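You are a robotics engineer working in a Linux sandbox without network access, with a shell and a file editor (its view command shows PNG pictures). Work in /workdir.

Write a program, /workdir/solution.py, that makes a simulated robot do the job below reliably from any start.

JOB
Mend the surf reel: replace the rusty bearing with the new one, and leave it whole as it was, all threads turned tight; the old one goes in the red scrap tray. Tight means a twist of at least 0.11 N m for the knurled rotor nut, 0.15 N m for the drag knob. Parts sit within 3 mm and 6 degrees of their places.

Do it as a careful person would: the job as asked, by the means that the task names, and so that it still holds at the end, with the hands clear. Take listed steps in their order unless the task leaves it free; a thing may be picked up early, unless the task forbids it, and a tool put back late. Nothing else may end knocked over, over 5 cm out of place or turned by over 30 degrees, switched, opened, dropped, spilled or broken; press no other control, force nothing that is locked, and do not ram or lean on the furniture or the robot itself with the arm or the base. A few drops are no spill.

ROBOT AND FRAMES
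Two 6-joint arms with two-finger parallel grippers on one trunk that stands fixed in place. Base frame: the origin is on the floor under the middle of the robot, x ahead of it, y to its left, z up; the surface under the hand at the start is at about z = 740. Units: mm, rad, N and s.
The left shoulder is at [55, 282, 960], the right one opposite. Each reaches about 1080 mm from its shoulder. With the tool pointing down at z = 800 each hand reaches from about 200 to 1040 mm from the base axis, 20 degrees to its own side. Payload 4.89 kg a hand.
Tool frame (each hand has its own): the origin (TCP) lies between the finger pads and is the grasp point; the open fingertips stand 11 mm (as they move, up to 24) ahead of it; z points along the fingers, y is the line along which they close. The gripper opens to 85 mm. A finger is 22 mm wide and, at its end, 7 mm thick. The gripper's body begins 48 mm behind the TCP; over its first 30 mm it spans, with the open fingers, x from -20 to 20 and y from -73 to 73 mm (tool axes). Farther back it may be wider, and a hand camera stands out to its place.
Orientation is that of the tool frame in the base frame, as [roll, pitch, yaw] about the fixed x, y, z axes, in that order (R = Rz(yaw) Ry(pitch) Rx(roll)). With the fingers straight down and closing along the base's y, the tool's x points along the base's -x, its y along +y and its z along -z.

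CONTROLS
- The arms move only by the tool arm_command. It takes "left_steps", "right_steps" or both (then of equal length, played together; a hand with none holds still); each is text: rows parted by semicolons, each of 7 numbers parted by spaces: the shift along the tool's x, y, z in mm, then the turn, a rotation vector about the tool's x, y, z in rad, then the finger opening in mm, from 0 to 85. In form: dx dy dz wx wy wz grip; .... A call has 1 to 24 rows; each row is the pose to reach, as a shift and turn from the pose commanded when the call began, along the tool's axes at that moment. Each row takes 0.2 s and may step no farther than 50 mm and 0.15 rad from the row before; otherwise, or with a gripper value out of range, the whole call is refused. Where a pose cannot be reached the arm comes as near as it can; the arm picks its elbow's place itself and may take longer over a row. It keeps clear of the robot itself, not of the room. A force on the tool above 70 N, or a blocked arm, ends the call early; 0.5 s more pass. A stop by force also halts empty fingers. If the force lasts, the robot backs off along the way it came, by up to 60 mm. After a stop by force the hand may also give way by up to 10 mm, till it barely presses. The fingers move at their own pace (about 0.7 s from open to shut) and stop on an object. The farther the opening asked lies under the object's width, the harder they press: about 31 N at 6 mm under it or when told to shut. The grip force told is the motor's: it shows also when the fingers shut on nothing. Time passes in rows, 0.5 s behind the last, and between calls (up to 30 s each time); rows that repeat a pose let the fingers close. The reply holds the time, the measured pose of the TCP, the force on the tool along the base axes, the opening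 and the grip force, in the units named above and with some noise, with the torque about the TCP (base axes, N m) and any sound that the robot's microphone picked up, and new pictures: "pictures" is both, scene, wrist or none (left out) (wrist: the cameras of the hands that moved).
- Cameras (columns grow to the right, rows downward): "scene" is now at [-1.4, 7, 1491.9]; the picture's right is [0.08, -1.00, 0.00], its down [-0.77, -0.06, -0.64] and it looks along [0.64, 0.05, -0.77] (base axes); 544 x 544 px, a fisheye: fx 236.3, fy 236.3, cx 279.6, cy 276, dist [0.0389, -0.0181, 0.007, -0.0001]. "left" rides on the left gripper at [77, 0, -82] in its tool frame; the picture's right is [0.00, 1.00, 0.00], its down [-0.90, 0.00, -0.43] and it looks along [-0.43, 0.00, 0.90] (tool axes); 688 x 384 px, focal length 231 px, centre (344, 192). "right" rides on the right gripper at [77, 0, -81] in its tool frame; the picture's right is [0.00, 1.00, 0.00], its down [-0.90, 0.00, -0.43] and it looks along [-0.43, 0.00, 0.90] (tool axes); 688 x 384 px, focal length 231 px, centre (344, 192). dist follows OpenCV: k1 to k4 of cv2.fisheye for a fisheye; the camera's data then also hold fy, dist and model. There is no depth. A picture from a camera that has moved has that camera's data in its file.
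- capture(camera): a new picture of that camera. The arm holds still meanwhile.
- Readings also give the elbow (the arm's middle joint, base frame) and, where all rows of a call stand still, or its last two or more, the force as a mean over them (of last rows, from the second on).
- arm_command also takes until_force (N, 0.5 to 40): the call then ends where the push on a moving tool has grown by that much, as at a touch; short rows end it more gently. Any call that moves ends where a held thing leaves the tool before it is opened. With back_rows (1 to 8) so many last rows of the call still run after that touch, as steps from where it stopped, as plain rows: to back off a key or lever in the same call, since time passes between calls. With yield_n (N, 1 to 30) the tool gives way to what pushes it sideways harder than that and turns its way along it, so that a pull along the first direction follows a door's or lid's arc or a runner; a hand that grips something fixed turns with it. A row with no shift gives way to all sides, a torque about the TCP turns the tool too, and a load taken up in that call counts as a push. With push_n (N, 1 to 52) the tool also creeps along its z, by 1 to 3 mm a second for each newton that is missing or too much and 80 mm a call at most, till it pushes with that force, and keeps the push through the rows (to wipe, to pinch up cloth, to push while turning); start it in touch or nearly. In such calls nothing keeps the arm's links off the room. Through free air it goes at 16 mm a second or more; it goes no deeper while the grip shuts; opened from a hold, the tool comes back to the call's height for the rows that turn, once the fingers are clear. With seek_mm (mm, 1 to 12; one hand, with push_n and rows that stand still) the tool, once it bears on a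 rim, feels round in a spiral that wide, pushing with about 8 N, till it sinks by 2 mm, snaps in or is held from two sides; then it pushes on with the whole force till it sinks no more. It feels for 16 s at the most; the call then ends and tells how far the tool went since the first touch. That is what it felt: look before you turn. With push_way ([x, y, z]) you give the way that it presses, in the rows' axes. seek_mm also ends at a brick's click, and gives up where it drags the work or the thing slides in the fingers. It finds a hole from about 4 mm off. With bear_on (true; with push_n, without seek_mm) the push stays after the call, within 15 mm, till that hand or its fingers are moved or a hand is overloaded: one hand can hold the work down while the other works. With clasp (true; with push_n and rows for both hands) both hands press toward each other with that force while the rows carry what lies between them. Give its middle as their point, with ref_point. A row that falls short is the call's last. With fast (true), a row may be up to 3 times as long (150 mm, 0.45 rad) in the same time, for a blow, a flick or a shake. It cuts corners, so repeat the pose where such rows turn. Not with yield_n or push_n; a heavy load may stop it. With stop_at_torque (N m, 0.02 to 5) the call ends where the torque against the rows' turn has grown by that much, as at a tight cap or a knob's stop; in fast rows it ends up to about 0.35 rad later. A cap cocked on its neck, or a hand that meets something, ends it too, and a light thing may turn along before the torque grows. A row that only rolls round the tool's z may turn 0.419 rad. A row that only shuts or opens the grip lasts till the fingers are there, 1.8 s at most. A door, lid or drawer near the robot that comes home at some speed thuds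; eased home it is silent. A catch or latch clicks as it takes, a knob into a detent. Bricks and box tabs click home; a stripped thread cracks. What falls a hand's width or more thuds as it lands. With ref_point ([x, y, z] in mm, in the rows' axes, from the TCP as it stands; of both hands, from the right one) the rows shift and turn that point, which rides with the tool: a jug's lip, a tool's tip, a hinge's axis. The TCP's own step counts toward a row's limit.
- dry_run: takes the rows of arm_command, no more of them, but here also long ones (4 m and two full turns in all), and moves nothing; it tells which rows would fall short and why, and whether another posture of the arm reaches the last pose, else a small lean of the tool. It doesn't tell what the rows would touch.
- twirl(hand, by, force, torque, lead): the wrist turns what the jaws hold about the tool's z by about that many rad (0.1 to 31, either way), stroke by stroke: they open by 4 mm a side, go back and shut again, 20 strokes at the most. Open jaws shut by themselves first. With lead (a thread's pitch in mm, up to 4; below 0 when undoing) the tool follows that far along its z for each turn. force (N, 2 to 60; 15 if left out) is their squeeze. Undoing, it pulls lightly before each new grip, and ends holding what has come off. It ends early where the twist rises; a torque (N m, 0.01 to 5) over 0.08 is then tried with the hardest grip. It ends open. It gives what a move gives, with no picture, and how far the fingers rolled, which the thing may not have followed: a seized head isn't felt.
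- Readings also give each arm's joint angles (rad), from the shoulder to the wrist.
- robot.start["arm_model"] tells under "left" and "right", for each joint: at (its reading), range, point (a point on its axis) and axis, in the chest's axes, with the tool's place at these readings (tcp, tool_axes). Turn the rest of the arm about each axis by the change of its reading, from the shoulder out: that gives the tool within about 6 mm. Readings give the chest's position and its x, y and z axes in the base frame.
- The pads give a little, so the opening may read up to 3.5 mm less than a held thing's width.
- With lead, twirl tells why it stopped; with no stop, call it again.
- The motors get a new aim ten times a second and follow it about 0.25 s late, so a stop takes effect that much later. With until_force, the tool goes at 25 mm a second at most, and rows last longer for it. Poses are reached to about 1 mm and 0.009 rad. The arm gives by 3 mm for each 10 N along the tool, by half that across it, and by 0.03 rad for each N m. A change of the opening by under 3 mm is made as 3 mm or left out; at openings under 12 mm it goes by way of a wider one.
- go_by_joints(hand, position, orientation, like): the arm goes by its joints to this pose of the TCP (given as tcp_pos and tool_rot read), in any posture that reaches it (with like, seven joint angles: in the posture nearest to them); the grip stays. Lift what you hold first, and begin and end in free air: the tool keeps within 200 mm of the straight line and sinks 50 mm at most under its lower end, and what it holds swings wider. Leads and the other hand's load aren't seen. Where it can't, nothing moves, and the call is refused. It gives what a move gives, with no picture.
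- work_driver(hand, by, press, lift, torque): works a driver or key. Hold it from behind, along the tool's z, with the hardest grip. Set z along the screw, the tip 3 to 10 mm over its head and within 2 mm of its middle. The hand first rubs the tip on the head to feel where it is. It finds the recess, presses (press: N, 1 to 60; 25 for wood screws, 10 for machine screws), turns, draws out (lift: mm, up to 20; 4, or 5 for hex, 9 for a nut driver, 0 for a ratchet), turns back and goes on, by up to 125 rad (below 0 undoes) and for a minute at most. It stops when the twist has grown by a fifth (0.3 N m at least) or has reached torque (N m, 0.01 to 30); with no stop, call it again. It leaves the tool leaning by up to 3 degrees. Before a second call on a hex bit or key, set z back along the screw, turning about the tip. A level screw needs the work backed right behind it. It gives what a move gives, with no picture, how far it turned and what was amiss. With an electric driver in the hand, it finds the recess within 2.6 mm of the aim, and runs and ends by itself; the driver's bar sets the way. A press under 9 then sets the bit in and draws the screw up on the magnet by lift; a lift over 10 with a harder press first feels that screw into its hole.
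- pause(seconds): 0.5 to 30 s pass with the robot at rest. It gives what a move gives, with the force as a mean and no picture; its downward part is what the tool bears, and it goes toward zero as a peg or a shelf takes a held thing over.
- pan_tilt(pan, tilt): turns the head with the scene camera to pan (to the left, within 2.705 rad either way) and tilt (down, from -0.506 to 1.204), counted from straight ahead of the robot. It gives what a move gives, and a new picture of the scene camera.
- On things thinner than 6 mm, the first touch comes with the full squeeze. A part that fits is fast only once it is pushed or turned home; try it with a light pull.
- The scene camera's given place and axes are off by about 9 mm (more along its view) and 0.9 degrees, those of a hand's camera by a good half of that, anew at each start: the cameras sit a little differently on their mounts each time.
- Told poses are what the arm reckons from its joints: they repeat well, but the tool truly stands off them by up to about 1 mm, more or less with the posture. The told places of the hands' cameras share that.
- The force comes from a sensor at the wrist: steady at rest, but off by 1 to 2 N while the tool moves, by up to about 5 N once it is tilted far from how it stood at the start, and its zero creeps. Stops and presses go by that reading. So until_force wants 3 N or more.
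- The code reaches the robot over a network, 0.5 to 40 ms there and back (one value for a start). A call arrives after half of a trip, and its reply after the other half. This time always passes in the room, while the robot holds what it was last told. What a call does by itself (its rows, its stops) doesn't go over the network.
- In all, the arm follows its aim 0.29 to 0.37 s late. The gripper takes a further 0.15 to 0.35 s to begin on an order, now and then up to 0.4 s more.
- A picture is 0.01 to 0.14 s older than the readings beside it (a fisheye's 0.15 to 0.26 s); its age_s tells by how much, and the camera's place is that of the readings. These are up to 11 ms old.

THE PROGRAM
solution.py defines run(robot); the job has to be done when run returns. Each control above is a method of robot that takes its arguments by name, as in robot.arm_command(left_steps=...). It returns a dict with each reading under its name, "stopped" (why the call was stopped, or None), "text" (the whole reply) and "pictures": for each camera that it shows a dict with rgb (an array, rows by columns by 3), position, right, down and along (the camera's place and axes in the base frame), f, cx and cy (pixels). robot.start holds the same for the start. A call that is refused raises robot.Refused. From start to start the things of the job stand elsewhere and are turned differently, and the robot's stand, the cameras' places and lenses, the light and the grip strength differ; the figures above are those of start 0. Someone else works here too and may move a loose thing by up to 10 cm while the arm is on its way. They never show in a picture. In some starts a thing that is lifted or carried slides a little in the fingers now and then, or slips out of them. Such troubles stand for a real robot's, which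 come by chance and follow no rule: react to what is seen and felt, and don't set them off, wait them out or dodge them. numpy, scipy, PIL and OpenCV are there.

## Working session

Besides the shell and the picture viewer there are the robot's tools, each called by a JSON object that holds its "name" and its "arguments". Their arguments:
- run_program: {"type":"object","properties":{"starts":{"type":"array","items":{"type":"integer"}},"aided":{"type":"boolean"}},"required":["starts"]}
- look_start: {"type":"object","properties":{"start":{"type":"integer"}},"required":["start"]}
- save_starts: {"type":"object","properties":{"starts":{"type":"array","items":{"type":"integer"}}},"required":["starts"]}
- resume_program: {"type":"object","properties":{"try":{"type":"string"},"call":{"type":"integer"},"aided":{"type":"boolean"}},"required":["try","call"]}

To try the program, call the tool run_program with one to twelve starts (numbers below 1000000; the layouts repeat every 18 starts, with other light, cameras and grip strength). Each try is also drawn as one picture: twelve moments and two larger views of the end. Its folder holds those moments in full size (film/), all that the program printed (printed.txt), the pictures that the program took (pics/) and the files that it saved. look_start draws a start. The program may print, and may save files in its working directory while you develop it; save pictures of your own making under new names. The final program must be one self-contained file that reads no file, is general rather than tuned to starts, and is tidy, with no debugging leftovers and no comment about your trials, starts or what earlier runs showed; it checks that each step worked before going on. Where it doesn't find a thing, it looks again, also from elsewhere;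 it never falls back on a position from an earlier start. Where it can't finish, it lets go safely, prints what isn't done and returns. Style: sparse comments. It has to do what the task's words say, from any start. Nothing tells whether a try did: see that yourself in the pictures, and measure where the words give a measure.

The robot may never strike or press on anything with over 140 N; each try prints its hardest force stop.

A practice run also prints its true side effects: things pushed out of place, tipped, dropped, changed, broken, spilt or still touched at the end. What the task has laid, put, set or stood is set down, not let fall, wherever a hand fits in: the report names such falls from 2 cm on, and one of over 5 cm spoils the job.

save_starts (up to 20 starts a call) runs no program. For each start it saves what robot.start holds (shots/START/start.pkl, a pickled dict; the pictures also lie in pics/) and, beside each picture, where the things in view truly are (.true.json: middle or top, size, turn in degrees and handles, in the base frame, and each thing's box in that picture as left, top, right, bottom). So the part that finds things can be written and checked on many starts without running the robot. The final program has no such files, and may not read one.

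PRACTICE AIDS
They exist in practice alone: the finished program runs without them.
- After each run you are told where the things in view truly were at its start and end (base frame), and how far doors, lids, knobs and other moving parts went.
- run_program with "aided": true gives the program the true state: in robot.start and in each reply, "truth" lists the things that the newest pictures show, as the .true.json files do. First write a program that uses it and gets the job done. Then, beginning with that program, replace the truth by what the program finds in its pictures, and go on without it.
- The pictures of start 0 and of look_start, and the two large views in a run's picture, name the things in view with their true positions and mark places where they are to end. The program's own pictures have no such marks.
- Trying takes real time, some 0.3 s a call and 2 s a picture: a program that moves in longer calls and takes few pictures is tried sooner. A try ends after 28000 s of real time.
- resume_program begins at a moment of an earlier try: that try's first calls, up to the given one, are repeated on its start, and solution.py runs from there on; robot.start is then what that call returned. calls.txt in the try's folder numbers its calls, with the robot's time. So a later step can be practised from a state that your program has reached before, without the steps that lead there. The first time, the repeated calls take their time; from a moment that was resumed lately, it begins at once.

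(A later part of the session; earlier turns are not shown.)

{"name": "run_program", "arguments": {"starts": [101,102,103,104,105,106,107,108,109,110,111,112]}}

```text
start 101: the program ran to its end; ended at 960 s after 479 calls; force stops 0; side effects: none; picture: runs/030_start101/film.png
truly, at the start (base frame, mm): new bearing middle [734.0, -36.0, 744.0], turned 158.0 degrees; rotor middle [700.0, -200.0, 866.0], turned -90.0 degrees; reel spool middle [692.0, -200.0, 879.0], turned -90.0 degrees; drag knob middle [692.0, -200.0, 913.0], turned -90.0 degrees; red scrap tray top [616.0, -44.0, 744.0], turned 61.0 degrees
truly, at the end (base frame, mm): new bearing middle [692.0, -200.0, 837.0], turned 163.0 degrees; rotor middle [700.0, -200.0, 866.0], turned -91.0 degrees; reel spool middle [692.0, -200.0, 879.0], turned -101.0 degrees; drag knob middle [692.0, -200.0, 914.0], turned -94.0 degrees; rusty bearing middle [616.0, -44.0, 748.0], turned -90.0 degrees; red scrap tray top [616.0, -44.0, 744.0], turned 61.0 degrees; leaflet middle [919.0, -92.0, 883.0], turned -92.0 degrees; scrap tray middle [616.0, -44.0, 752.0], turned 61.0 degrees
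The reel is mended.

start 102: the program ran to its end; ended at 913 s after 481 calls; force stops 0; side effects: none; picture: runs/030_start102/film.png
truly, at the start (base frame, mm): new bearing middle [537.0, 9.0, 744.0], turned -140.0 degrees; rotor middle [600.0, -100.0, 866.0], turned -90.0 degrees; reel spool middle [592.0, -100.0, 879.0], turned -90.0 degrees; drag knob middle [592.0, -100.0, 913.0], turned -90.0 degrees; red scrap tray top [492.0, 162.0, 744.0], turned -153.0 degrees; scrap tray middle [492.0, 162.0, 752.0], turned -153.0 degrees
truly, at the end (base frame, mm): new bearing middle [592.0, -100.0, 837.0], turned -76.0 degrees; rotor middle [600.0, -99.0, 866.0], turned -90.0 degrees; reel spool middle [592.0, -99.0, 879.0], turned -98.0 degrees; drag knob middle [592.0, -100.0, 914.0], turned 93.0 degrees; rusty bearing middle [493.0, 162.0, 748.0], turned -107.0 degrees; red scrap tray top [492.0, 162.0, 744.0], turned -153.0 degrees; leaflet middle [803.0, 8.0, 883.0], turned -85.0 degrees; scrap tray middle [492.0, 162.0, 752.0], turned -153.0 degrees
drag knob: it slipped out of the fingers
The reel is mended.

start 103: the program ran to its end; ended at 1135 s after 657 calls; force stops 3, the hardest at 70 N; side effects: none; picture: runs/030_start103/film.png
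truly, at the start (base frame, mm): new bearing middle [518.0, 27.0, 744.0], turned -7.0 degrees; rotor middle [600.0, -100.0, 866.0], turned -90.0 degrees; reel spool middle [592.0, -100.0, 879.0], turned -90.0 degrees; drag knob middle [592.0, -100.0, 913.0], turned -90.0 degrees; red scrap tray top [610.0, 100.0, 744.0], turned 93.0 degrees
truly, at the end (base frame, mm): new bearing middle [592.0, -100.0, 837.0], turned 15.0 degrees; rotor middle [600.0, -99.0, 866.0], turned -90.0 degrees; reel spool middle [592.0, -100.0, 879.0], turned -89.0 degrees; drag knob middle [562.0, -234.0, 752.0], turned -147.0 degrees; rusty bearing middle [612.0, 101.0, 748.0], turned -91.0 degrees; red scrap tray top [610.0, 100.0, 744.0], turned 93.0 degrees; scrap tray middle [610.0, 100.0, 752.0], turned 93.0 degrees; leaflet middle [811.0, 1.0, 883.0], turned -91.0 degrees; locking peg middle [505.0, 508.0, 750.0], turned 0.0 degrees; locking peg middle [405.0, 508.0, 750.0], turned 0.0 degrees
spool: the hand was stopped
spool: the hand was stopped
spool: the hand did not get through
spool: the spool is nowhere in sight
spool: the spool is nowhere in sight
spool: the spool is nowhere in sight
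spool: the spool is nowhere in sight
Stopped, gave up on the spool. Not done: put on the spool, put on the drag knob

start 104: the program ran to its end; ended at 982 s after 534 calls; force stops 0; side effects: sr nut on the floor; picture: runs/030_start104/film.png
truly, at the start (base frame, mm): new bearing middle [693.0, -110.0, 744.0], turned 87.0 degrees; rotor middle [650.0, -200.0, 866.0], turned -90.0 degrees; reel spool middle [642.0, -200.0, 879.0], turned -90.0 degrees; drag knob middle [642.0, -200.0, 913.0], turned -90.0 degrees; red scrap tray top [650.0, -7.0, 744.0], turned -36.0 degrees; scrap tray middle [650.0, -7.0, 752.0], turned -36.0 degrees
truly, at the end (base frame, mm): new bearing middle [693.0, -110.0, 744.0], turned 87.0 degrees; rotor middle [650.0, -200.0, 866.0], turned -90.0 degrees; spool spacer middle [551.0, -381.0, 743.0], turned -90.0 degrees; reel spool middle [673.0, -411.0, 762.0], turned -89.0 degrees; drag knob middle [612.0, -336.0, 752.0], turned -135.0 degrees; red scrap tray top [650.0, -7.0, 744.0], turned -36.0 degrees; scrap tray middle [650.0, -7.0, 752.0], turned -36.0 degrees; leaflet middle [865.0, -104.0, 883.0], turned -92.0 degrees; locking peg middle [555.0, 408.0, 750.0], turned 0.0 degrees; locking peg middle [455.0, 408.0, 750.0], turned 0.0 degrees
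rotor nut: it slipped out of the fingers
rotor nut: the rotor nut is nowhere in sight
rotor nut: the rotor nut is nowhere in sight
rotor nut: the rotor nut is nowhere in sight
rotor nut: the rotor nut is nowhere in sight
rotor nut: the rotor nut is nowhere in sight
rotor nut: the rotor nut is nowhere in sight
Stopped, gave up on the rotor nut. Not done: take off the rotor nut, take off the rotor, scrap the rusty bearing, put on the new bearing, put on the rotor, put on the rotor nut, put on the click ratchet, put on the spacer, put on the spool, put on the drag knob

start 105: the program ran to its end; ended at 240 s after 141 calls; force stops 0; side effects: none; picture: runs/030_start105/film.png
truly, at the start (base frame, mm): new bearing middle [654.0, -140.0, 744.0], turned 147.0 degrees; rotor middle [650.0, -50.0, 866.0], turned -90.0 degrees; reel spool middle [642.0, -50.0, 879.0], turned -90.0 degrees; drag knob middle [642.0, -50.0, 913.0], turned -90.0 degrees; red scrap tray top [584.0, 196.0, 744.0], turned -49.0 degrees; scrap tray middle [584.0, 196.0, 752.0], turned -49.0 degrees
truly, at the end (base frame, mm): new bearing middle [654.0, -140.0, 744.0], turned 147.0 degrees; rotor middle [650.0, -50.0, 866.0], turned -92.0 degrees; reel spool middle [628.0, -50.0, 891.0], turned -90.0 degrees; drag knob middle [596.0, -199.0, 752.0], turned -149.0 degrees; red scrap tray top [584.0, 196.0, 744.0], turned -49.0 degrees; leaflet middle [869.0, 11.0, 883.0], turned -90.0 degrees; scrap tray middle [584.0, 196.0, 752.0], turned -49.0 degrees
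spool: it slipped out of the fingers
spool: the fingers did not close on it
spool: the fingers did not close on it
spool: the fingers did not close on it
spool: the fingers did not close on it
spool: the fingers did not close on it
spool: the fingers did not close on it
Stopped, gave up on the spool. Not done: take off the spool, take off the spacer, take off the click ratchet, take off the rotor nut, take off the rotor, scrap the rusty bearing, put on the new bearing, put on the rotor, put on the rotor nut, put on the click ratchet, put on the spacer, put on the spool, put on the drag knob

start 106: the program ran to its end; ended at 1051 s after 551 calls; force stops 1, the hardest at 70 N; side effects: none; picture: runs/030_start106/film.png
truly, at the start (base frame, mm): new bearing middle [502.0, -62.0, 744.0], turned -158.0 degrees; rotor middle [600.0, -100.0, 866.0], turned -90.0 degrees; reel spool middle [592.0, -100.0, 879.0], turned -90.0 degrees; drag knob middle [592.0, -100.0, 913.0], turned -90.0 degrees; red scrap tray top [509.0, 128.0, 744.0], turned 76.0 degrees; scrap tray middle [509.0, 128.0, 752.0], turned 76.0 degrees
truly, at the end (base frame, mm): new bearing middle [592.0, -100.0, 837.0], turned -163.0 degrees; rotor middle [601.0, -100.0, 866.0], turned -92.0 degrees; reel spool middle [592.0, -100.0, 879.0], turned -100.0 degrees; drag knob middle [592.0, -100.0, 914.0], turned -99.0 degrees; rusty bearing middle [509.0, 128.0, 748.0], turned -90.0 degrees; red scrap tray top [509.0, 128.0, 744.0], turned 76.0 degrees; leaflet middle [809.0, 30.0, 883.0], turned -90.0 degrees; scrap tray middle [509.0, 128.0, 752.0], turned 76.0 degrees
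new bearing: the fingers did not close on it
spacer: the hand was stopped
The reel is mended.

start 107: the program ran to its end; ended at 1089 s after 507 calls; force stops 0; side effects: none; picture: runs/030_start107/film.png
truly, at the start (base frame, mm): new bearing middle [516.0, 41.0, 744.0], turned -46.0 degrees; rotor middle [600.0, -100.0, 866.0], turned -90.0 degrees; reel spool middle [592.0, -100.0, 879.0], turned -90.0 degrees; drag knob middle [592.0, -100.0, 913.0], turned -90.0 degrees; red scrap tray top [619.0, 73.0, 744.0], turned 12.0 degrees; scrap tray middle [619.0, 73.0, 752.0], turned 12.0 degrees; leaflet middle [812.0, 76.0, 883.0], turned -91.0 degrees
truly, at the end (base frame, mm): new bearing middle [592.0, -100.0, 836.0], turned -45.0 degrees; rotor middle [600.0, -100.0, 866.0], turned -91.0 degrees; reel spool middle [592.0, -100.0, 879.0], turned -96.0 degrees; drag knob middle [592.0, -100.0, 914.0], turned -91.0 degrees; rusty bearing middle [619.0, 72.0, 748.0], turned -124.0 degrees; red scrap tray top [619.0, 73.0, 744.0], turned 12.0 degrees; leaflet middle [812.0, 76.0, 883.0], turned -91.0 degrees; scrap tray middle [619.0, 73.0, 752.0], turned 12.0 degrees
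rotor: it did not go onto the shaft
The reel is mended.

start 108: the program ran to its end; ended at 993 s after 508 calls; force stops 2, the hardest at 70 N; side effects: none; picture: runs/030_start108/film.png
truly, at the start (base frame, mm): new bearing middle [533.0, 24.0, 744.0], turned 53.0 degrees; rotor middle [600.0, -100.0, 866.0], turned -90.0 degrees; reel spool middle [592.0, -100.0, 879.0], turned -90.0 degrees; drag knob middle [592.0, -100.0, 913.0], turned -90.0 degrees; red scrap tray top [622.0, 140.0, 744.0], turned -90.0 degrees
truly, at the end (base frame, mm): new bearing middle [592.0, -100.0, 837.0], turned 77.0 degrees; rotor middle [600.0, -100.0, 866.0], turned -90.0 degrees; reel spool middle [592.0, -100.0, 879.0], turned -94.0 degrees; drag knob middle [592.0, -100.0, 914.0], turned -90.0 degrees; rusty bearing middle [625.0, 140.0, 748.0], turned -95.0 degrees; red scrap tray top [622.0, 140.0, 744.0], turned -90.0 degrees; leaflet middle [800.0, 24.0, 883.0], turned -87.0 degrees; scrap tray middle [622.0, 140.0, 752.0], turned -90.0 degrees
spool: the hand was stopped
spool: the hand was stopped
The reel is mended.

start 109: the program ran to its end; ended at 934 s after 475 calls; force stops 0; side effects: none; picture: runs/030_start109/film.png
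truly, at the start (base frame, mm): new bearing middle [516.0, -63.0, 744.0], turned -121.0 degrees; rotor middle [600.0, -100.0, 866.0], turned -90.0 degrees; reel spool middle [592.0, -100.0, 879.0], turned -90.0 degrees; drag knob middle [592.0, -100.0, 913.0], turned -90.0 degrees; red scrap tray top [546.0, 137.0, 744.0], turned 74.0 degrees; scrap tray middle [546.0, 137.0, 752.0], turned 74.0 degrees
truly, at the end (base frame, mm): new bearing middle [592.0, -100.0, 836.0], turned -121.0 degrees; rotor middle [600.0, -100.0, 866.0], turned -92.0 degrees; reel spool middle [592.0, -99.0, 879.0], turned -97.0 degrees; drag knob middle [592.0, -100.0, 914.0], turned -95.0 degrees; rusty bearing middle [547.0, 137.0, 748.0], turned -90.0 degrees; red scrap tray top [546.0, 137.0, 744.0], turned 74.0 degrees; leaflet middle [802.0, 24.0, 883.0], turned -87.0 degrees; scrap tray middle [546.0, 137.0, 752.0], turned 74.0 degrees
The reel is mended.

start 110: the program ran to its end; ended at 980 s after 478 calls; force stops 0; side effects: none; picture: runs/030_start110/film.png
truly, at the start (base frame, mm): new bearing middle [554.0, 134.0, 744.0], turned 131.0 degrees; rotor middle [600.0, -150.0, 866.0], turned -90.0 degrees; reel spool middle [592.0, -150.0, 879.0], turned -90.0 degrees; drag knob middle [592.0, -150.0, 913.0], turned -90.0 degrees; red scrap tray top [625.0, -20.0, 744.0], turned 20.0 degrees
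truly, at the end (base frame, mm): new bearing middle [592.0, -150.0, 836.0], turned 134.0 degrees; rotor middle [601.0, -150.0, 866.0], turned -90.0 degrees; reel spool middle [592.0, -150.0, 879.0], turned -99.0 degrees; drag knob middle [592.0, -150.0, 914.0], turned -99.0 degrees; rusty bearing middle [626.0, -19.0, 748.0], turned -72.0 degrees; red scrap tray top [625.0, -20.0, 744.0], turned 20.0 degrees; leaflet middle [806.0, -35.0, 883.0], turned -86.0 degrees; scrap tray middle [625.0, -20.0, 752.0], turned 20.0 degrees
The reel is mended.

start 111: the program ran to its end; ended at 912 s after 474 calls; force stops 0; side effects: none; picture: runs/030_start111/film.png
truly, at the start (base frame, mm): new bearing middle [698.0, 196.0, 744.0], turned -127.0 degrees; rotor middle [700.0, -100.0, 866.0], turned -90.0 degrees; reel spool middle [692.0, -100.0, 879.0], turned -90.0 degrees; drag knob middle [692.0, -100.0, 913.0], turned -90.0 degrees; red scrap tray top [687.0, 86.0, 744.0], turned 150.0 degrees
truly, at the end (base frame, mm): new bearing middle [692.0, -100.0, 837.0], turned -127.0 degrees; rotor middle [700.0, -100.0, 866.0], turned -90.0 degrees; reel spool middle [692.0, -100.0, 879.0], turned -96.0 degrees; drag knob middle [692.0, -100.0, 914.0], turned -91.0 degrees; rusty bearing middle [688.0, 86.0, 748.0], turned -73.0 degrees; red scrap tray top [687.0, 86.0, 744.0], turned 150.0 degrees; leaflet middle [916.0, 5.0, 883.0], turned -90.0 degrees; scrap tray middle [687.0, 86.0, 752.0], turned 150.0 degrees
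The reel is mended.

start 112: the program ran to its end; ended at 927 s after 477 calls; force stops 0; side effects: none; picture: runs/030_start112/film.png
truly, at the start (base frame, mm): new bearing middle [648.0, -294.0, 744.0], turned -57.0 degrees; rotor middle [650.0, -200.0, 866.0], turned -90.0 degrees; reel spool middle [642.0, -200.0, 879.0], turned -90.0 degrees; drag knob middle [642.0, -200.0, 913.0], turned -90.0 degrees; red scrap tray top [670.0, -44.0, 744.0], turned -31.0 degrees
truly, at the end (base frame, mm): new bearing middle [642.0, -200.0, 837.0], turned -56.0 degrees; rotor middle [650.0, -200.0, 866.0], turned -90.0 degrees; reel spool middle [642.0, -200.0, 879.0], turned -101.0 degrees; drag knob middle [642.0, -200.0, 914.0], turned -95.0 degrees; rusty bearing middle [672.0, -45.0, 748.0], turned -73.0 degrees; red scrap tray top [670.0, -44.0, 744.0], turned -31.0 degrees; leaflet middle [865.0, -113.0, 883.0], turned -92.0 degrees; scrap tray middle [670.0, -44.0, 752.0], turned -31.0 degrees
The reel is mended.
```

```bash
cd /workdir && sed -n 1,420p dev/main.py
```

```text
"""Mends the surf reel: strips the shaft, swaps the bearing and builds the reel up again.

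Places are in mm from the point of the table under the shaft, once that has been found.
A hand pose is [x, y, z, yaw, lean]; a thing's pose is (rotation matrix, middle of its foot).
"""
from contextlib import suppress
from dataclasses import dataclass
from functools import cached_property
from itertools import product

import cv2
import numpy as np
from scipy.optimize import least_squares
from scipy.spatial import ConvexHull, cKDTree
from scipy.spatial.transform import Rotation as Rot

TABLE = 740.0
SHAFT, COLLAR, PINION = 170.0, 130.0, 122.0  # heights of their tops
RIM_RADIUS, RIM_HEIGHT = 26.3, 161.0  # inner edge of the spool's gold rim
THREAD = 6.0  # length of both threads, which rise 1 mm a turn
TRAY_FLOOR = 4.0
OVERVIEW = 390.0
OPEN = 85.0
STROKE = 2.85  # wrist angle at either end of a screwing stroke
LEANS = -0.95, 0.55  # beyond these the hand's body or camera meets the table
SLANT = 0.38
CAMERA = np.array([77.0, 0.0, -81.0])
CLEAR = 85.0  # above anything that lies on the table
KNOB_START = -0.26  # the yaw from which the knob's turns end as it stood
YAWS = sorted(np.arange(-8, 9) * 0.3, key=abs)
LOOKOUTS = [[0, -170, OVERVIEW, 0, 0], [0, 200, OVERVIEW, 0, 0], [0, 0, OVERVIEW, 0, 0],
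            [50, -110, 240, 1.57, 0], [50, 110, 240, -1.57, 0], [-70, -330, 300, 0, 0], [-90, 280, 300, 0, 0]]
CLOSE_UPS = [[40, 60, 235, 0, 0], [40, -60, 235, 0, 0], [0, 0, 215, -1.57, 0], [0, 0, 215, 0, 0], [0, 0, 215, 1.57, 0]]
TOUCHED, LOST, SETTLED = 'changed by as much', 'left the tool', 'held from two sides'


class Trouble(Exception):
    pass


# ---------------------------------------------------------------- shapes

def facing(yaw=0.0, lean=0.0):
    return Rot.from_euler('yz', [-lean, yaw]).as_matrix() @ np.diag([-1.0, 1.0, -1.0])


def turned(yaw=0.0, tilt=0.0, spin=0.0):
    return Rot.from_euler('ZYZ', [yaw, tilt, spin]).as_matrix()


def heading(v):
    return np.arctan2(v[1], v[0])


def wrap(angle):
    return (angle + np.pi) % (2 * np.pi) - np.pi


def circle(n):
    a = np.arange(n) * 2 * np.pi / n
    return np.c_[np.cos(a), np.sin(a)]


def grid(centre, half, step=1.0):
    xs, ys = (np.arange(-h, h + 0.01, step) for h in half)
    return np.stack(np.meshgrid(xs, ys, indexing='ij'), -1) + centre


def line(a, b, step, turn=0.13):
    a, d = np.array(a, float), np.subtract(b, a)
    n = int(np.ceil(max(np.linalg.norm(d[:3]) / step, np.linalg.norm(d[3:]) / turn, 1)))
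    return [a + d * k / n for k in range(1, n + 1)]


def ramp(angle, depth=0.0, step=0.41):
    n = max(1, int(np.ceil(abs(angle) / step)))
    return [(depth, angle * k / n) for k in range(1, n + 1)]


def at_height(pose, z):
    return np.r_[pose[:2], z, pose[3:]]


@dataclass(eq=False)
class Solid:
    """A convex piece. Pieces with the same tag look alike; tag 1 bears the thing's own colour."""
    corners: np.ndarray
    tag: int = 1

    @cached_property
    def skin(self):
        low, high = self.corners.min(0), self.corners.max(0)
        step = max(4.0, (high - low).max() / 45)
        ticks = [np.linspace(a, b, int((b - a) / step) + 2) for a, b in zip(low, high)]
        points = np.stack(np.meshgrid(*ticks), -1).reshape(-1, 3)
        planes = ConvexHull(self.corners).equations
        out = (points @ planes[:, :3].T + planes[:, 3]).max(1)
        return np.r_[self.corners, points[(out < 0.01) & (out > -0.9 * step)]]


def drum(radius, z0, z1, tag=1, x=0.0):
    return Solid(np.array([[*p, z] for z in (z0, z1) for p in circle(24) * radius + [x, 0]]), tag)


def block(xs, ys, zs, tag=1):
    return Solid(np.array(list(product(xs, ys, zs)), float), tag)


def wire(points, half, tag=1):
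    cube = block(*[(-half, half)] * 3).corners
    return [Solid(np.r_[cube + a, cube + b], tag) for a, b in zip(points, points[1:])]


def faces(height, *rings):
    """Concentric discs, as (radius, tag), on both faces of a round part."""
    return [drum(radius, z, z + 0.01, tag) for k, (radius, tag) in enumerate(rings, 1)
            for z in (-0.02 * k, height + 0.02 * k)]


def tip(opening):
    """How far the fingertips stand ahead of the TCP."""
    return np.sqrt(57.5 ** 2 - (opening / 2 - 5.7) ** 2) - 33


def hand_boxes(opening):
    """Lower and upper corners in the tool frame: fingers, their links, body, camera and wrist."""
    inner, outer, links = opening / 2, opening / 2 + 13.5, min(73, opening / 2 + 44)
    return np.array([[[-11, inner, -25], [11, outer, tip(opening)]],
                     [[-11, -outer, -25], [11, -inner, tip(opening)]],
                     [[-20, -links, -88], [20, links, -22]],
                     [[-37.5, -37.5, -203], [37.5, 37.5, -80]],
                     [[-55, -20, -120], [100, 21, -75]],
                     [[-140, -140, -330], [140, 140, -203]]])


def box_corners(box):
    return block(*box.T).corners


# ---------------------------------------------------------------- the things

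ANY = np.inf


def shade(light=(-ANY, ANY), warm=(-ANY, ANY), green=(-ANY, ANY), crisp=(-ANY, ANY)):
    """A range of looks, in log ratios against the table top."""
    return np.array([light, warm, green, crisp]).T


BLACK = [shade((-ANY, -0.4), (0.14, 0.6), (-0.12, 0.06))]
RED = [shade(warm=(0.6, ANY), green=(-ANY, -0.2))]
CREAM = [shade((0.2, ANY), (0.15, 0.7), (-0.12, 0.15))]
BRASS = [shade(warm=(0.55, ANY), green=(0.08, ANY))]
RUST = [shade((-ANY, 0.1), (0.4, ANY), (-0.2, 0.1))]
BLUE_OR_LIME = [shade(warm=(-ANY, -0.3)), shade(warm=(0.4, ANY), green=(0.25, ANY))]
STEEL_AND_BLUE = [shade((-0.8, ANY), (-ANY, -0.13), (-ANY, 0.1)), shade((0.25, ANY), (-ANY, 0.45), (-0.12, 0.1)),
                  shade((-0.7, ANY), (-ANY, 0.25), (-0.12, 0.1), (0.05, ANY))]
ON_SIDE = (np.pi / 2, 0.0),


@dataclass(eq=False)
class Thing:
    name: str
    solids: list
    shades: list
    height: float
    marked: bool = False  # its yaw shows
    falls: tuple = ()  # (tilt, spin) of the ways it can lie when not upright

    @cached_property
    def corners(self):
        return np.concatenate([solid.corners for solid in self.solids])

    @cached_property
    def radius(self):
        return np.linalg.norm(self.corners[:, :2], axis=1).max()

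    @cached_property
    def top(self):
        return self.corners[:, 2].max()

    def middle(self, pose):
        return pose[1] + pose[0][:, 2] * self.height / 2

    def resting(self, q, floor):
        """The pose with the middle over q[:2] and the attitude q[2:] that just touches the floor."""
        turn = turned(*q[2:])
        return turn, np.r_[q[:2] - turn[:2, 2] * self.height / 2, floor - (self.corners @ turn[2]).min()]


@dataclass(eq=False)
class Part(Thing):
    seat: float = 0.0  # height of its foot on the reel
    width: float = 0.0  # between the fingers
    bite: float = 0.0  # height of the fingertips over its foot in a grip
    feeler: float = 12.0  # opening at which the fingertips land on its top
    torque: float = 0.0
    twin: bool = False  # the same either way up

    @property
    def hold(self):
        return self.bite + tip(self.width)

    @property
    def spread(self):
        return min(OPEN, self.width + (8 if self.seat == NUT.seat else 12))

    @property
    def shut(self):
        return self.width - 11


BAIL = np.array([[39.2 * np.sin(a), 37.3 * np.cos(a), 56.5 + 16.3 * np.sin(a)] for a in np.linspace(0.1, 3.04, 25)])


def rotor_solids():
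    solids = [drum(26, 0, 21, 2), drum(26, 21, 24), *wire(BAIL[::3], 1, 3)]
    for side in (1, -1):
        solids += [block((-7, 7), (34 * side, 39 * side), (6, 62)), block((-7, 7), (24 * side, 39 * side), (6, 17))]
    return solids


def tray_solids():
    solids = [block((-55, 55), (-45, 45), (0, TRAY_FLOOR))]
    for s in (1, -1):
        solids += [block((52 * s, 55 * s), (-45, 45), (0, 24)), block((-55, 55), (42 * s, 45 * s), (0, 24))]
    return solids


KNOB = Part('drag knob', [drum(16, 0, 11), block((-3, 3), (-14.5, 14.5), (11, 25))], BLACK, 25, True,
            ((1.9, 0.0), (1.9, np.pi / 2), (2.5, 0.0), (np.pi, 0.0)),
            seat=161, width=32, bite=2.4, feeler=0, torque=0.19)
SPOOL = Part('spool', [drum(28.5, 0, 21), drum(26, 21, 41, 2), drum(28.5, 41, 43.9, 3), drum(26.3, 43.9, 44)],
             BLUE_OR_LIME, 44, False, (*ON_SIDE, (np.pi, 0.0)), seat=117, width=56, bite=36.5)
SPACER = Part('spacer', [drum(9.5, 0, 6), *faces(6, (2.6, 2))], RED, 6, False, ON_SIDE,
              seat=136, width=19, bite=1.2, twin=True)
RATCHET = Part('click ratchet', [drum(12.3, 0, 6, 3), *faces(6, (12.3, 1), (2.6, 2))], CREAM, 6, False, ON_SIDE,
               seat=130, width=25, bite=1.2, twin=True)
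NUT = Part('rotor nut', [drum(12.4, 0, 15), *faces(15, (5.2, 2))], BRASS, 15, False, ON_SIDE,
           seat=114, width=25, bite=7.9, feeler=15, torque=0.16, twin=True)
ROTOR = Part('rotor', rotor_solids(), BLACK, 24, True, ((1.35, 0.0), (1.85, np.pi), (1.5, 1.3), (1.5, -1.3), (2.8, 0.0)),
             seat=89, width=78, bite=42, feeler=15)
OLD = Part('rusty bearing', [drum(14, 0, 9), *faces(9, (5.8, 2))], RUST, 9, False, ON_SIDE,
           seat=92, width=28, bite=2.1, feeler=15, twin=True)
NEW = Part('new bearing', [drum(14, 0, 9, 4), *faces(9, (14, 2), (11.5, 1), (8.2, 2), (5.8, 3))], STEEL_AND_BLUE, 9,
           False, ON_SIDE, seat=92, width=28, bite=2.1, feeler=15, twin=True)
TRAY = Thing('scrap tray', tray_solids(), RED, 24, True)
STACK = [KNOB, SPOOL, SPACER, RATCHET, NUT, ROTOR]

# Gearbox, pinion, shaft, crank and stand.
REEL_BODY = [block((-29, 29), (-22, 20), (20, 85)), drum(22, 85, 91), drum(6, 91, COLLAR), drum(3, COLLAR, SHAFT),
             *wire(np.array([[0, 15, 58], [0, 39, 58], [-42, 39, 32]]), 4),
             Solid(drum(13, 42, 79).corners[:, [0, 2, 1]] + [-42, 0, 32]), block((25, 84), (-7, 7), (55, 90)),
             drum(14, 0, 112, x=84), block((43, 127), (-42, 42), (0, 5))]


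# ---------------------------------------------------------------- pictures

class View:
    def __init__(self, shot, origin, mount):
        self.told = np.array(shot['position']) - origin, np.array([shot['right'], shot['down'], shot['along']]).T
        self.f, self.centre = shot['f'], np.array([shot['cx'], shot['cy']]) - 0.5
        self.hand = [corners - origin for corners in shot['hand']]
        r, g, b = np.log(np.asarray(shot['rgb'], 'f4') + 8).transpose(2, 0, 1)
        self.tint = np.dstack([(r + g + b) / 3, r - b, g - (r + b) / 2])
        self.adjust(mount)

    def adjust(self, mount):
        place, axes = self.told
        self.place, self.axes = place + axes @ mount[:3], axes @ Rot.from_rotvec(mount[3:]).as_matrix()

    def project(self, points):
        d = (points - self.place) @ self.axes
        return self.centre + self.f * d[..., :2] / np.maximum(d[..., 2:], 5)

    def on_plane(self, pixels, z):
        ray = (pixels - self.centre) / self.f @ self.axes[:, :2].T + self.axes[:, 2]
        return self.place[:2] + ray[..., :2] * (z - self.place[2]) / np.minimum(ray[..., 2:], -0.01)

    @cached_property
    def thin_lines(self):
        light = self.tint[..., 0].copy()
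        return cv2.dilate(np.abs(cv2.GaussianBlur(light, (0, 0), 0.6) - cv2.medianBlur(light, 5)), np.ones((3, 3)))

    def shows_wire(self, points):
        along = cv2.remap(self.thin_lines, self.project(points)[None].astype('f4'), None, cv2.INTER_LINEAR)
        return min(1.0, np.percentile(along, 30) / 0.15)

    def sample(self, xy, z):
        pixels = self.project(np.dstack([xy, np.full(xy.shape[:2], z)])).astype('f4')
        return cv2.remap(self.tint, pixels, None, cv2.INTER_LINEAR, borderValue=(0, 1, 1))


def fill(canvas, pixels, value):
    cv2.fillConvexPoly(canvas, cv2.convexHull((pixels * 16).round().astype('i4')), value, shift=4)


def smooth(image, mask, sigma):
    """A blur that draws on the masked pixels alone."""
    weight = mask[..., None].astype('f4')
    blurred = cv2.GaussianBlur(np.dstack([image * weight, weight]), (0, 0), sigma)
    return blurred[..., :-1] / (blurred[..., -1:] + 1e-3)


def largest_blob(mask):
    _, labels, stats, _ = cv2.connectedComponentsWithStats(mask.astype('u1'))
    return labels == 1 + np.argmax(np.r_[stats[1:, cv2.CC_STAT_AREA], 0])


def spool_centre(view, centre, half):
    """The best place for a blue ring of the spool's size round a dark knob, and how well it fits."""
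    xy = grid(centre, np.add(half, 32))
    blue = np.clip(-(view.sample(xy, RIM_HEIGHT)[..., 1] + 0.35) / 0.4, 0, 1)
    r = np.linalg.norm(grid([0, 0], [32, 32]), axis=2)
    zones = ((r > 21) & (r < 26), 1), ((r > 28) & (r < 31), -1), (r < 8, -0.5)
    score = cv2.filter2D(blue, -1, sum(zone * weight / zone.sum() for zone, weight in zones))[32:-32, 32:-32]
    best = np.unravel_index(score.argmax(), score.shape)
    return xy[32:-32, 32:-32][best], score[best]


def rim_pixels(view, centre):
    radii, ways = RIM_RADIUS + np.arange(-3, 3, 0.1), circle(72)
    warmth = view.sample(centre + ways[:, None] * radii[:, None], RIM_HEIGHT)[..., 1]
    rise = np.gradient(cv2.GaussianBlur(warmth, (19, 1), 3), 0.1, axis=1)
    edge = rise.argmax(1)
    good = (rise.max(1) > 0.2) & (edge > 2) & (edge < len(radii) - 3) & (warmth[:, :10].mean(1) < -0.4)
    return view.project(np.c_[centre + ways * radii[edge, None], np.full(len(ways), RIM_HEIGHT)])[good]


def calibrate(views):
    """The shaft's place and the camera's true seat on the hand, from the spool's rim in all the views."""
    def misses(q):
        out = [q[2:5] / 2.5, q[5:] / 0.0045]
        for view, rim in zip(views, rims):
            view.adjust(q[2:])
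            off = np.linalg.norm(view.on_plane(rim, RIM_HEIGHT) - q[:2], axis=1) - RIM_RADIUS
            out.append(off * 280 / (view.place[2] - RIM_HEIGHT))
        return np.concatenate(out)

    q = np.zeros(8)
    centres = [spool_centre(view, q[:2], [18, 18])[0] for view in views]
    for _ in range(2):
        rims = [rim_pixels(view, centre) for view, centre in zip(views, centres)]
        fit = least_squares(misses, q, loss='soft_l1', x_scale=[1] * 5 + [0.003] * 3)
        q, centres = fit.x, [fit.x[:2]] * len(views)
    if sum(len(rim) > 25 for rim in rims) < 5 or np.median(np.abs(fit.fun)) > 1:
        raise Trouble('the spool did not show clearly')
    return q[:2], q[2:]


def climb(score, q, steps, rounds):
    q, best = np.array(q, float), score(np.array(q, float))
    moves = np.diag(steps)[np.nonzero(steps)]
    for _ in range(rounds):
        for _ in range(12):
            before = best
            for move in (*moves, *-moves):
                if (value := score(q + move)) > best:
                    q, best = q + move, value
            if best == before:
                break
        moves = moves / 2
    return best, q


class Patch:
    """The part of a picture round one spot, to lay the outline of a thing on."""

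    def __init__(self, view, thing, xy, hidden, stain):
        self.view, self.thing = view, thing
        pixels = view.project(drum(thing.radius + 14, 0, thing.top).corners + [*xy, 0])
        self.corner, size = pixels.min(0), np.ptp(pixels, axis=0)
        self.zoom = 130 / size.max()
        columns, rows = (np.arange(int(n * self.zoom)) for n in size)
        at = (np.stack(np.meshgrid(columns, rows), -1) / self.zoom + self.corner).astype('f4')
        self.seen = cv2.remap((~hidden).astype('u1'), at, None, cv2.INTER_NEAREST) > 0
        self.stain = cv2.remap(stain.astype('f4'), at, None, cv2.INTER_LINEAR)
        tint = cv2.remap(view.tint, at, None, cv2.INTER_LINEAR)[self.seen] * [0.6, 1.0, 1.4]
        self.tint = (tint - tint.mean(0)).T.copy()

    def paint(self, pose):
        canvas = np.zeros(self.seen.shape, 'u1')
        pieces = [(solid.corners @ pose[0].T + pose[1], solid.tag) for solid in self.thing.solids]
        for corners, tag in sorted(pieces, key=lambda piece: -np.linalg.norm(piece[0].mean(0) - self.view.place)):
            fill(canvas, (self.view.project(corners) - self.corner) * self.zoom, tag)
        return canvas

    def explained(self, pose):
        """The share of the patch's variance that goes once each tag has a colour of its own."""
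        tags = self.paint(pose)[self.seen]
        count = np.bincount(tags) + 1e-6
        return sum((np.bincount(tags, t) ** 2 / count).sum() for t in self.tint) / (self.tint ** 2).sum()

    def fit(self, xy, floor):
        """The thing's best pose here, how well it matches, and the share of it that is in sight."""
        def score(q):
            turn, place = pose = self.thing.resting(q, floor)
            bail = 0.1 * self.view.shows_wire(BAIL @ turn.T + place) if self.thing is ROTOR else 0
            return (self.explained(pose) + bail) * (0.94 if q[3] else 1)

        def steps(q):
            loose = bool(q[3]) and self.thing.marked
            return np.array([3, 3, 0.2 * (bool(q[3]) or self.thing.marked), 0.15 * loose, 0.2 * loose])

        starts = [np.r_[xy, yaw, lie] for lie in ((0, 0), *self.thing.falls)
                  for yaw in np.arange(12 if lie[0] or self.thing.marked else 1) * np.pi / 6]
        rough = sorted((climb(score, q, steps(q) * [1, 1, 0, 0, 0], 1) for q in starts), key=lambda r: -r[0])
        upright = next(q for _, q in rough if not q[3])
        starts = upright, upright + [0, 0, np.pi, 0, 0], *(q for _, q in rough[:4])
        best, q = max((climb(score, q, steps(q), 5) for q in starts), key=lambda r: r[0])
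        pose = self.thing.resting(q, floor)
        canvas = self.paint(pose)
        inside, outside = (self.stain[self.seen & where].sum() / max(1, (self.seen & where).sum())
                           for where in (canvas > 0, canvas == 0))
        return pose, best * (inside - outside), (self.seen & (canvas > 0)).sum() / max(1, (canvas > 0).sum())


# ---------------------------------------------------------------- what stands where

class Bench:
```

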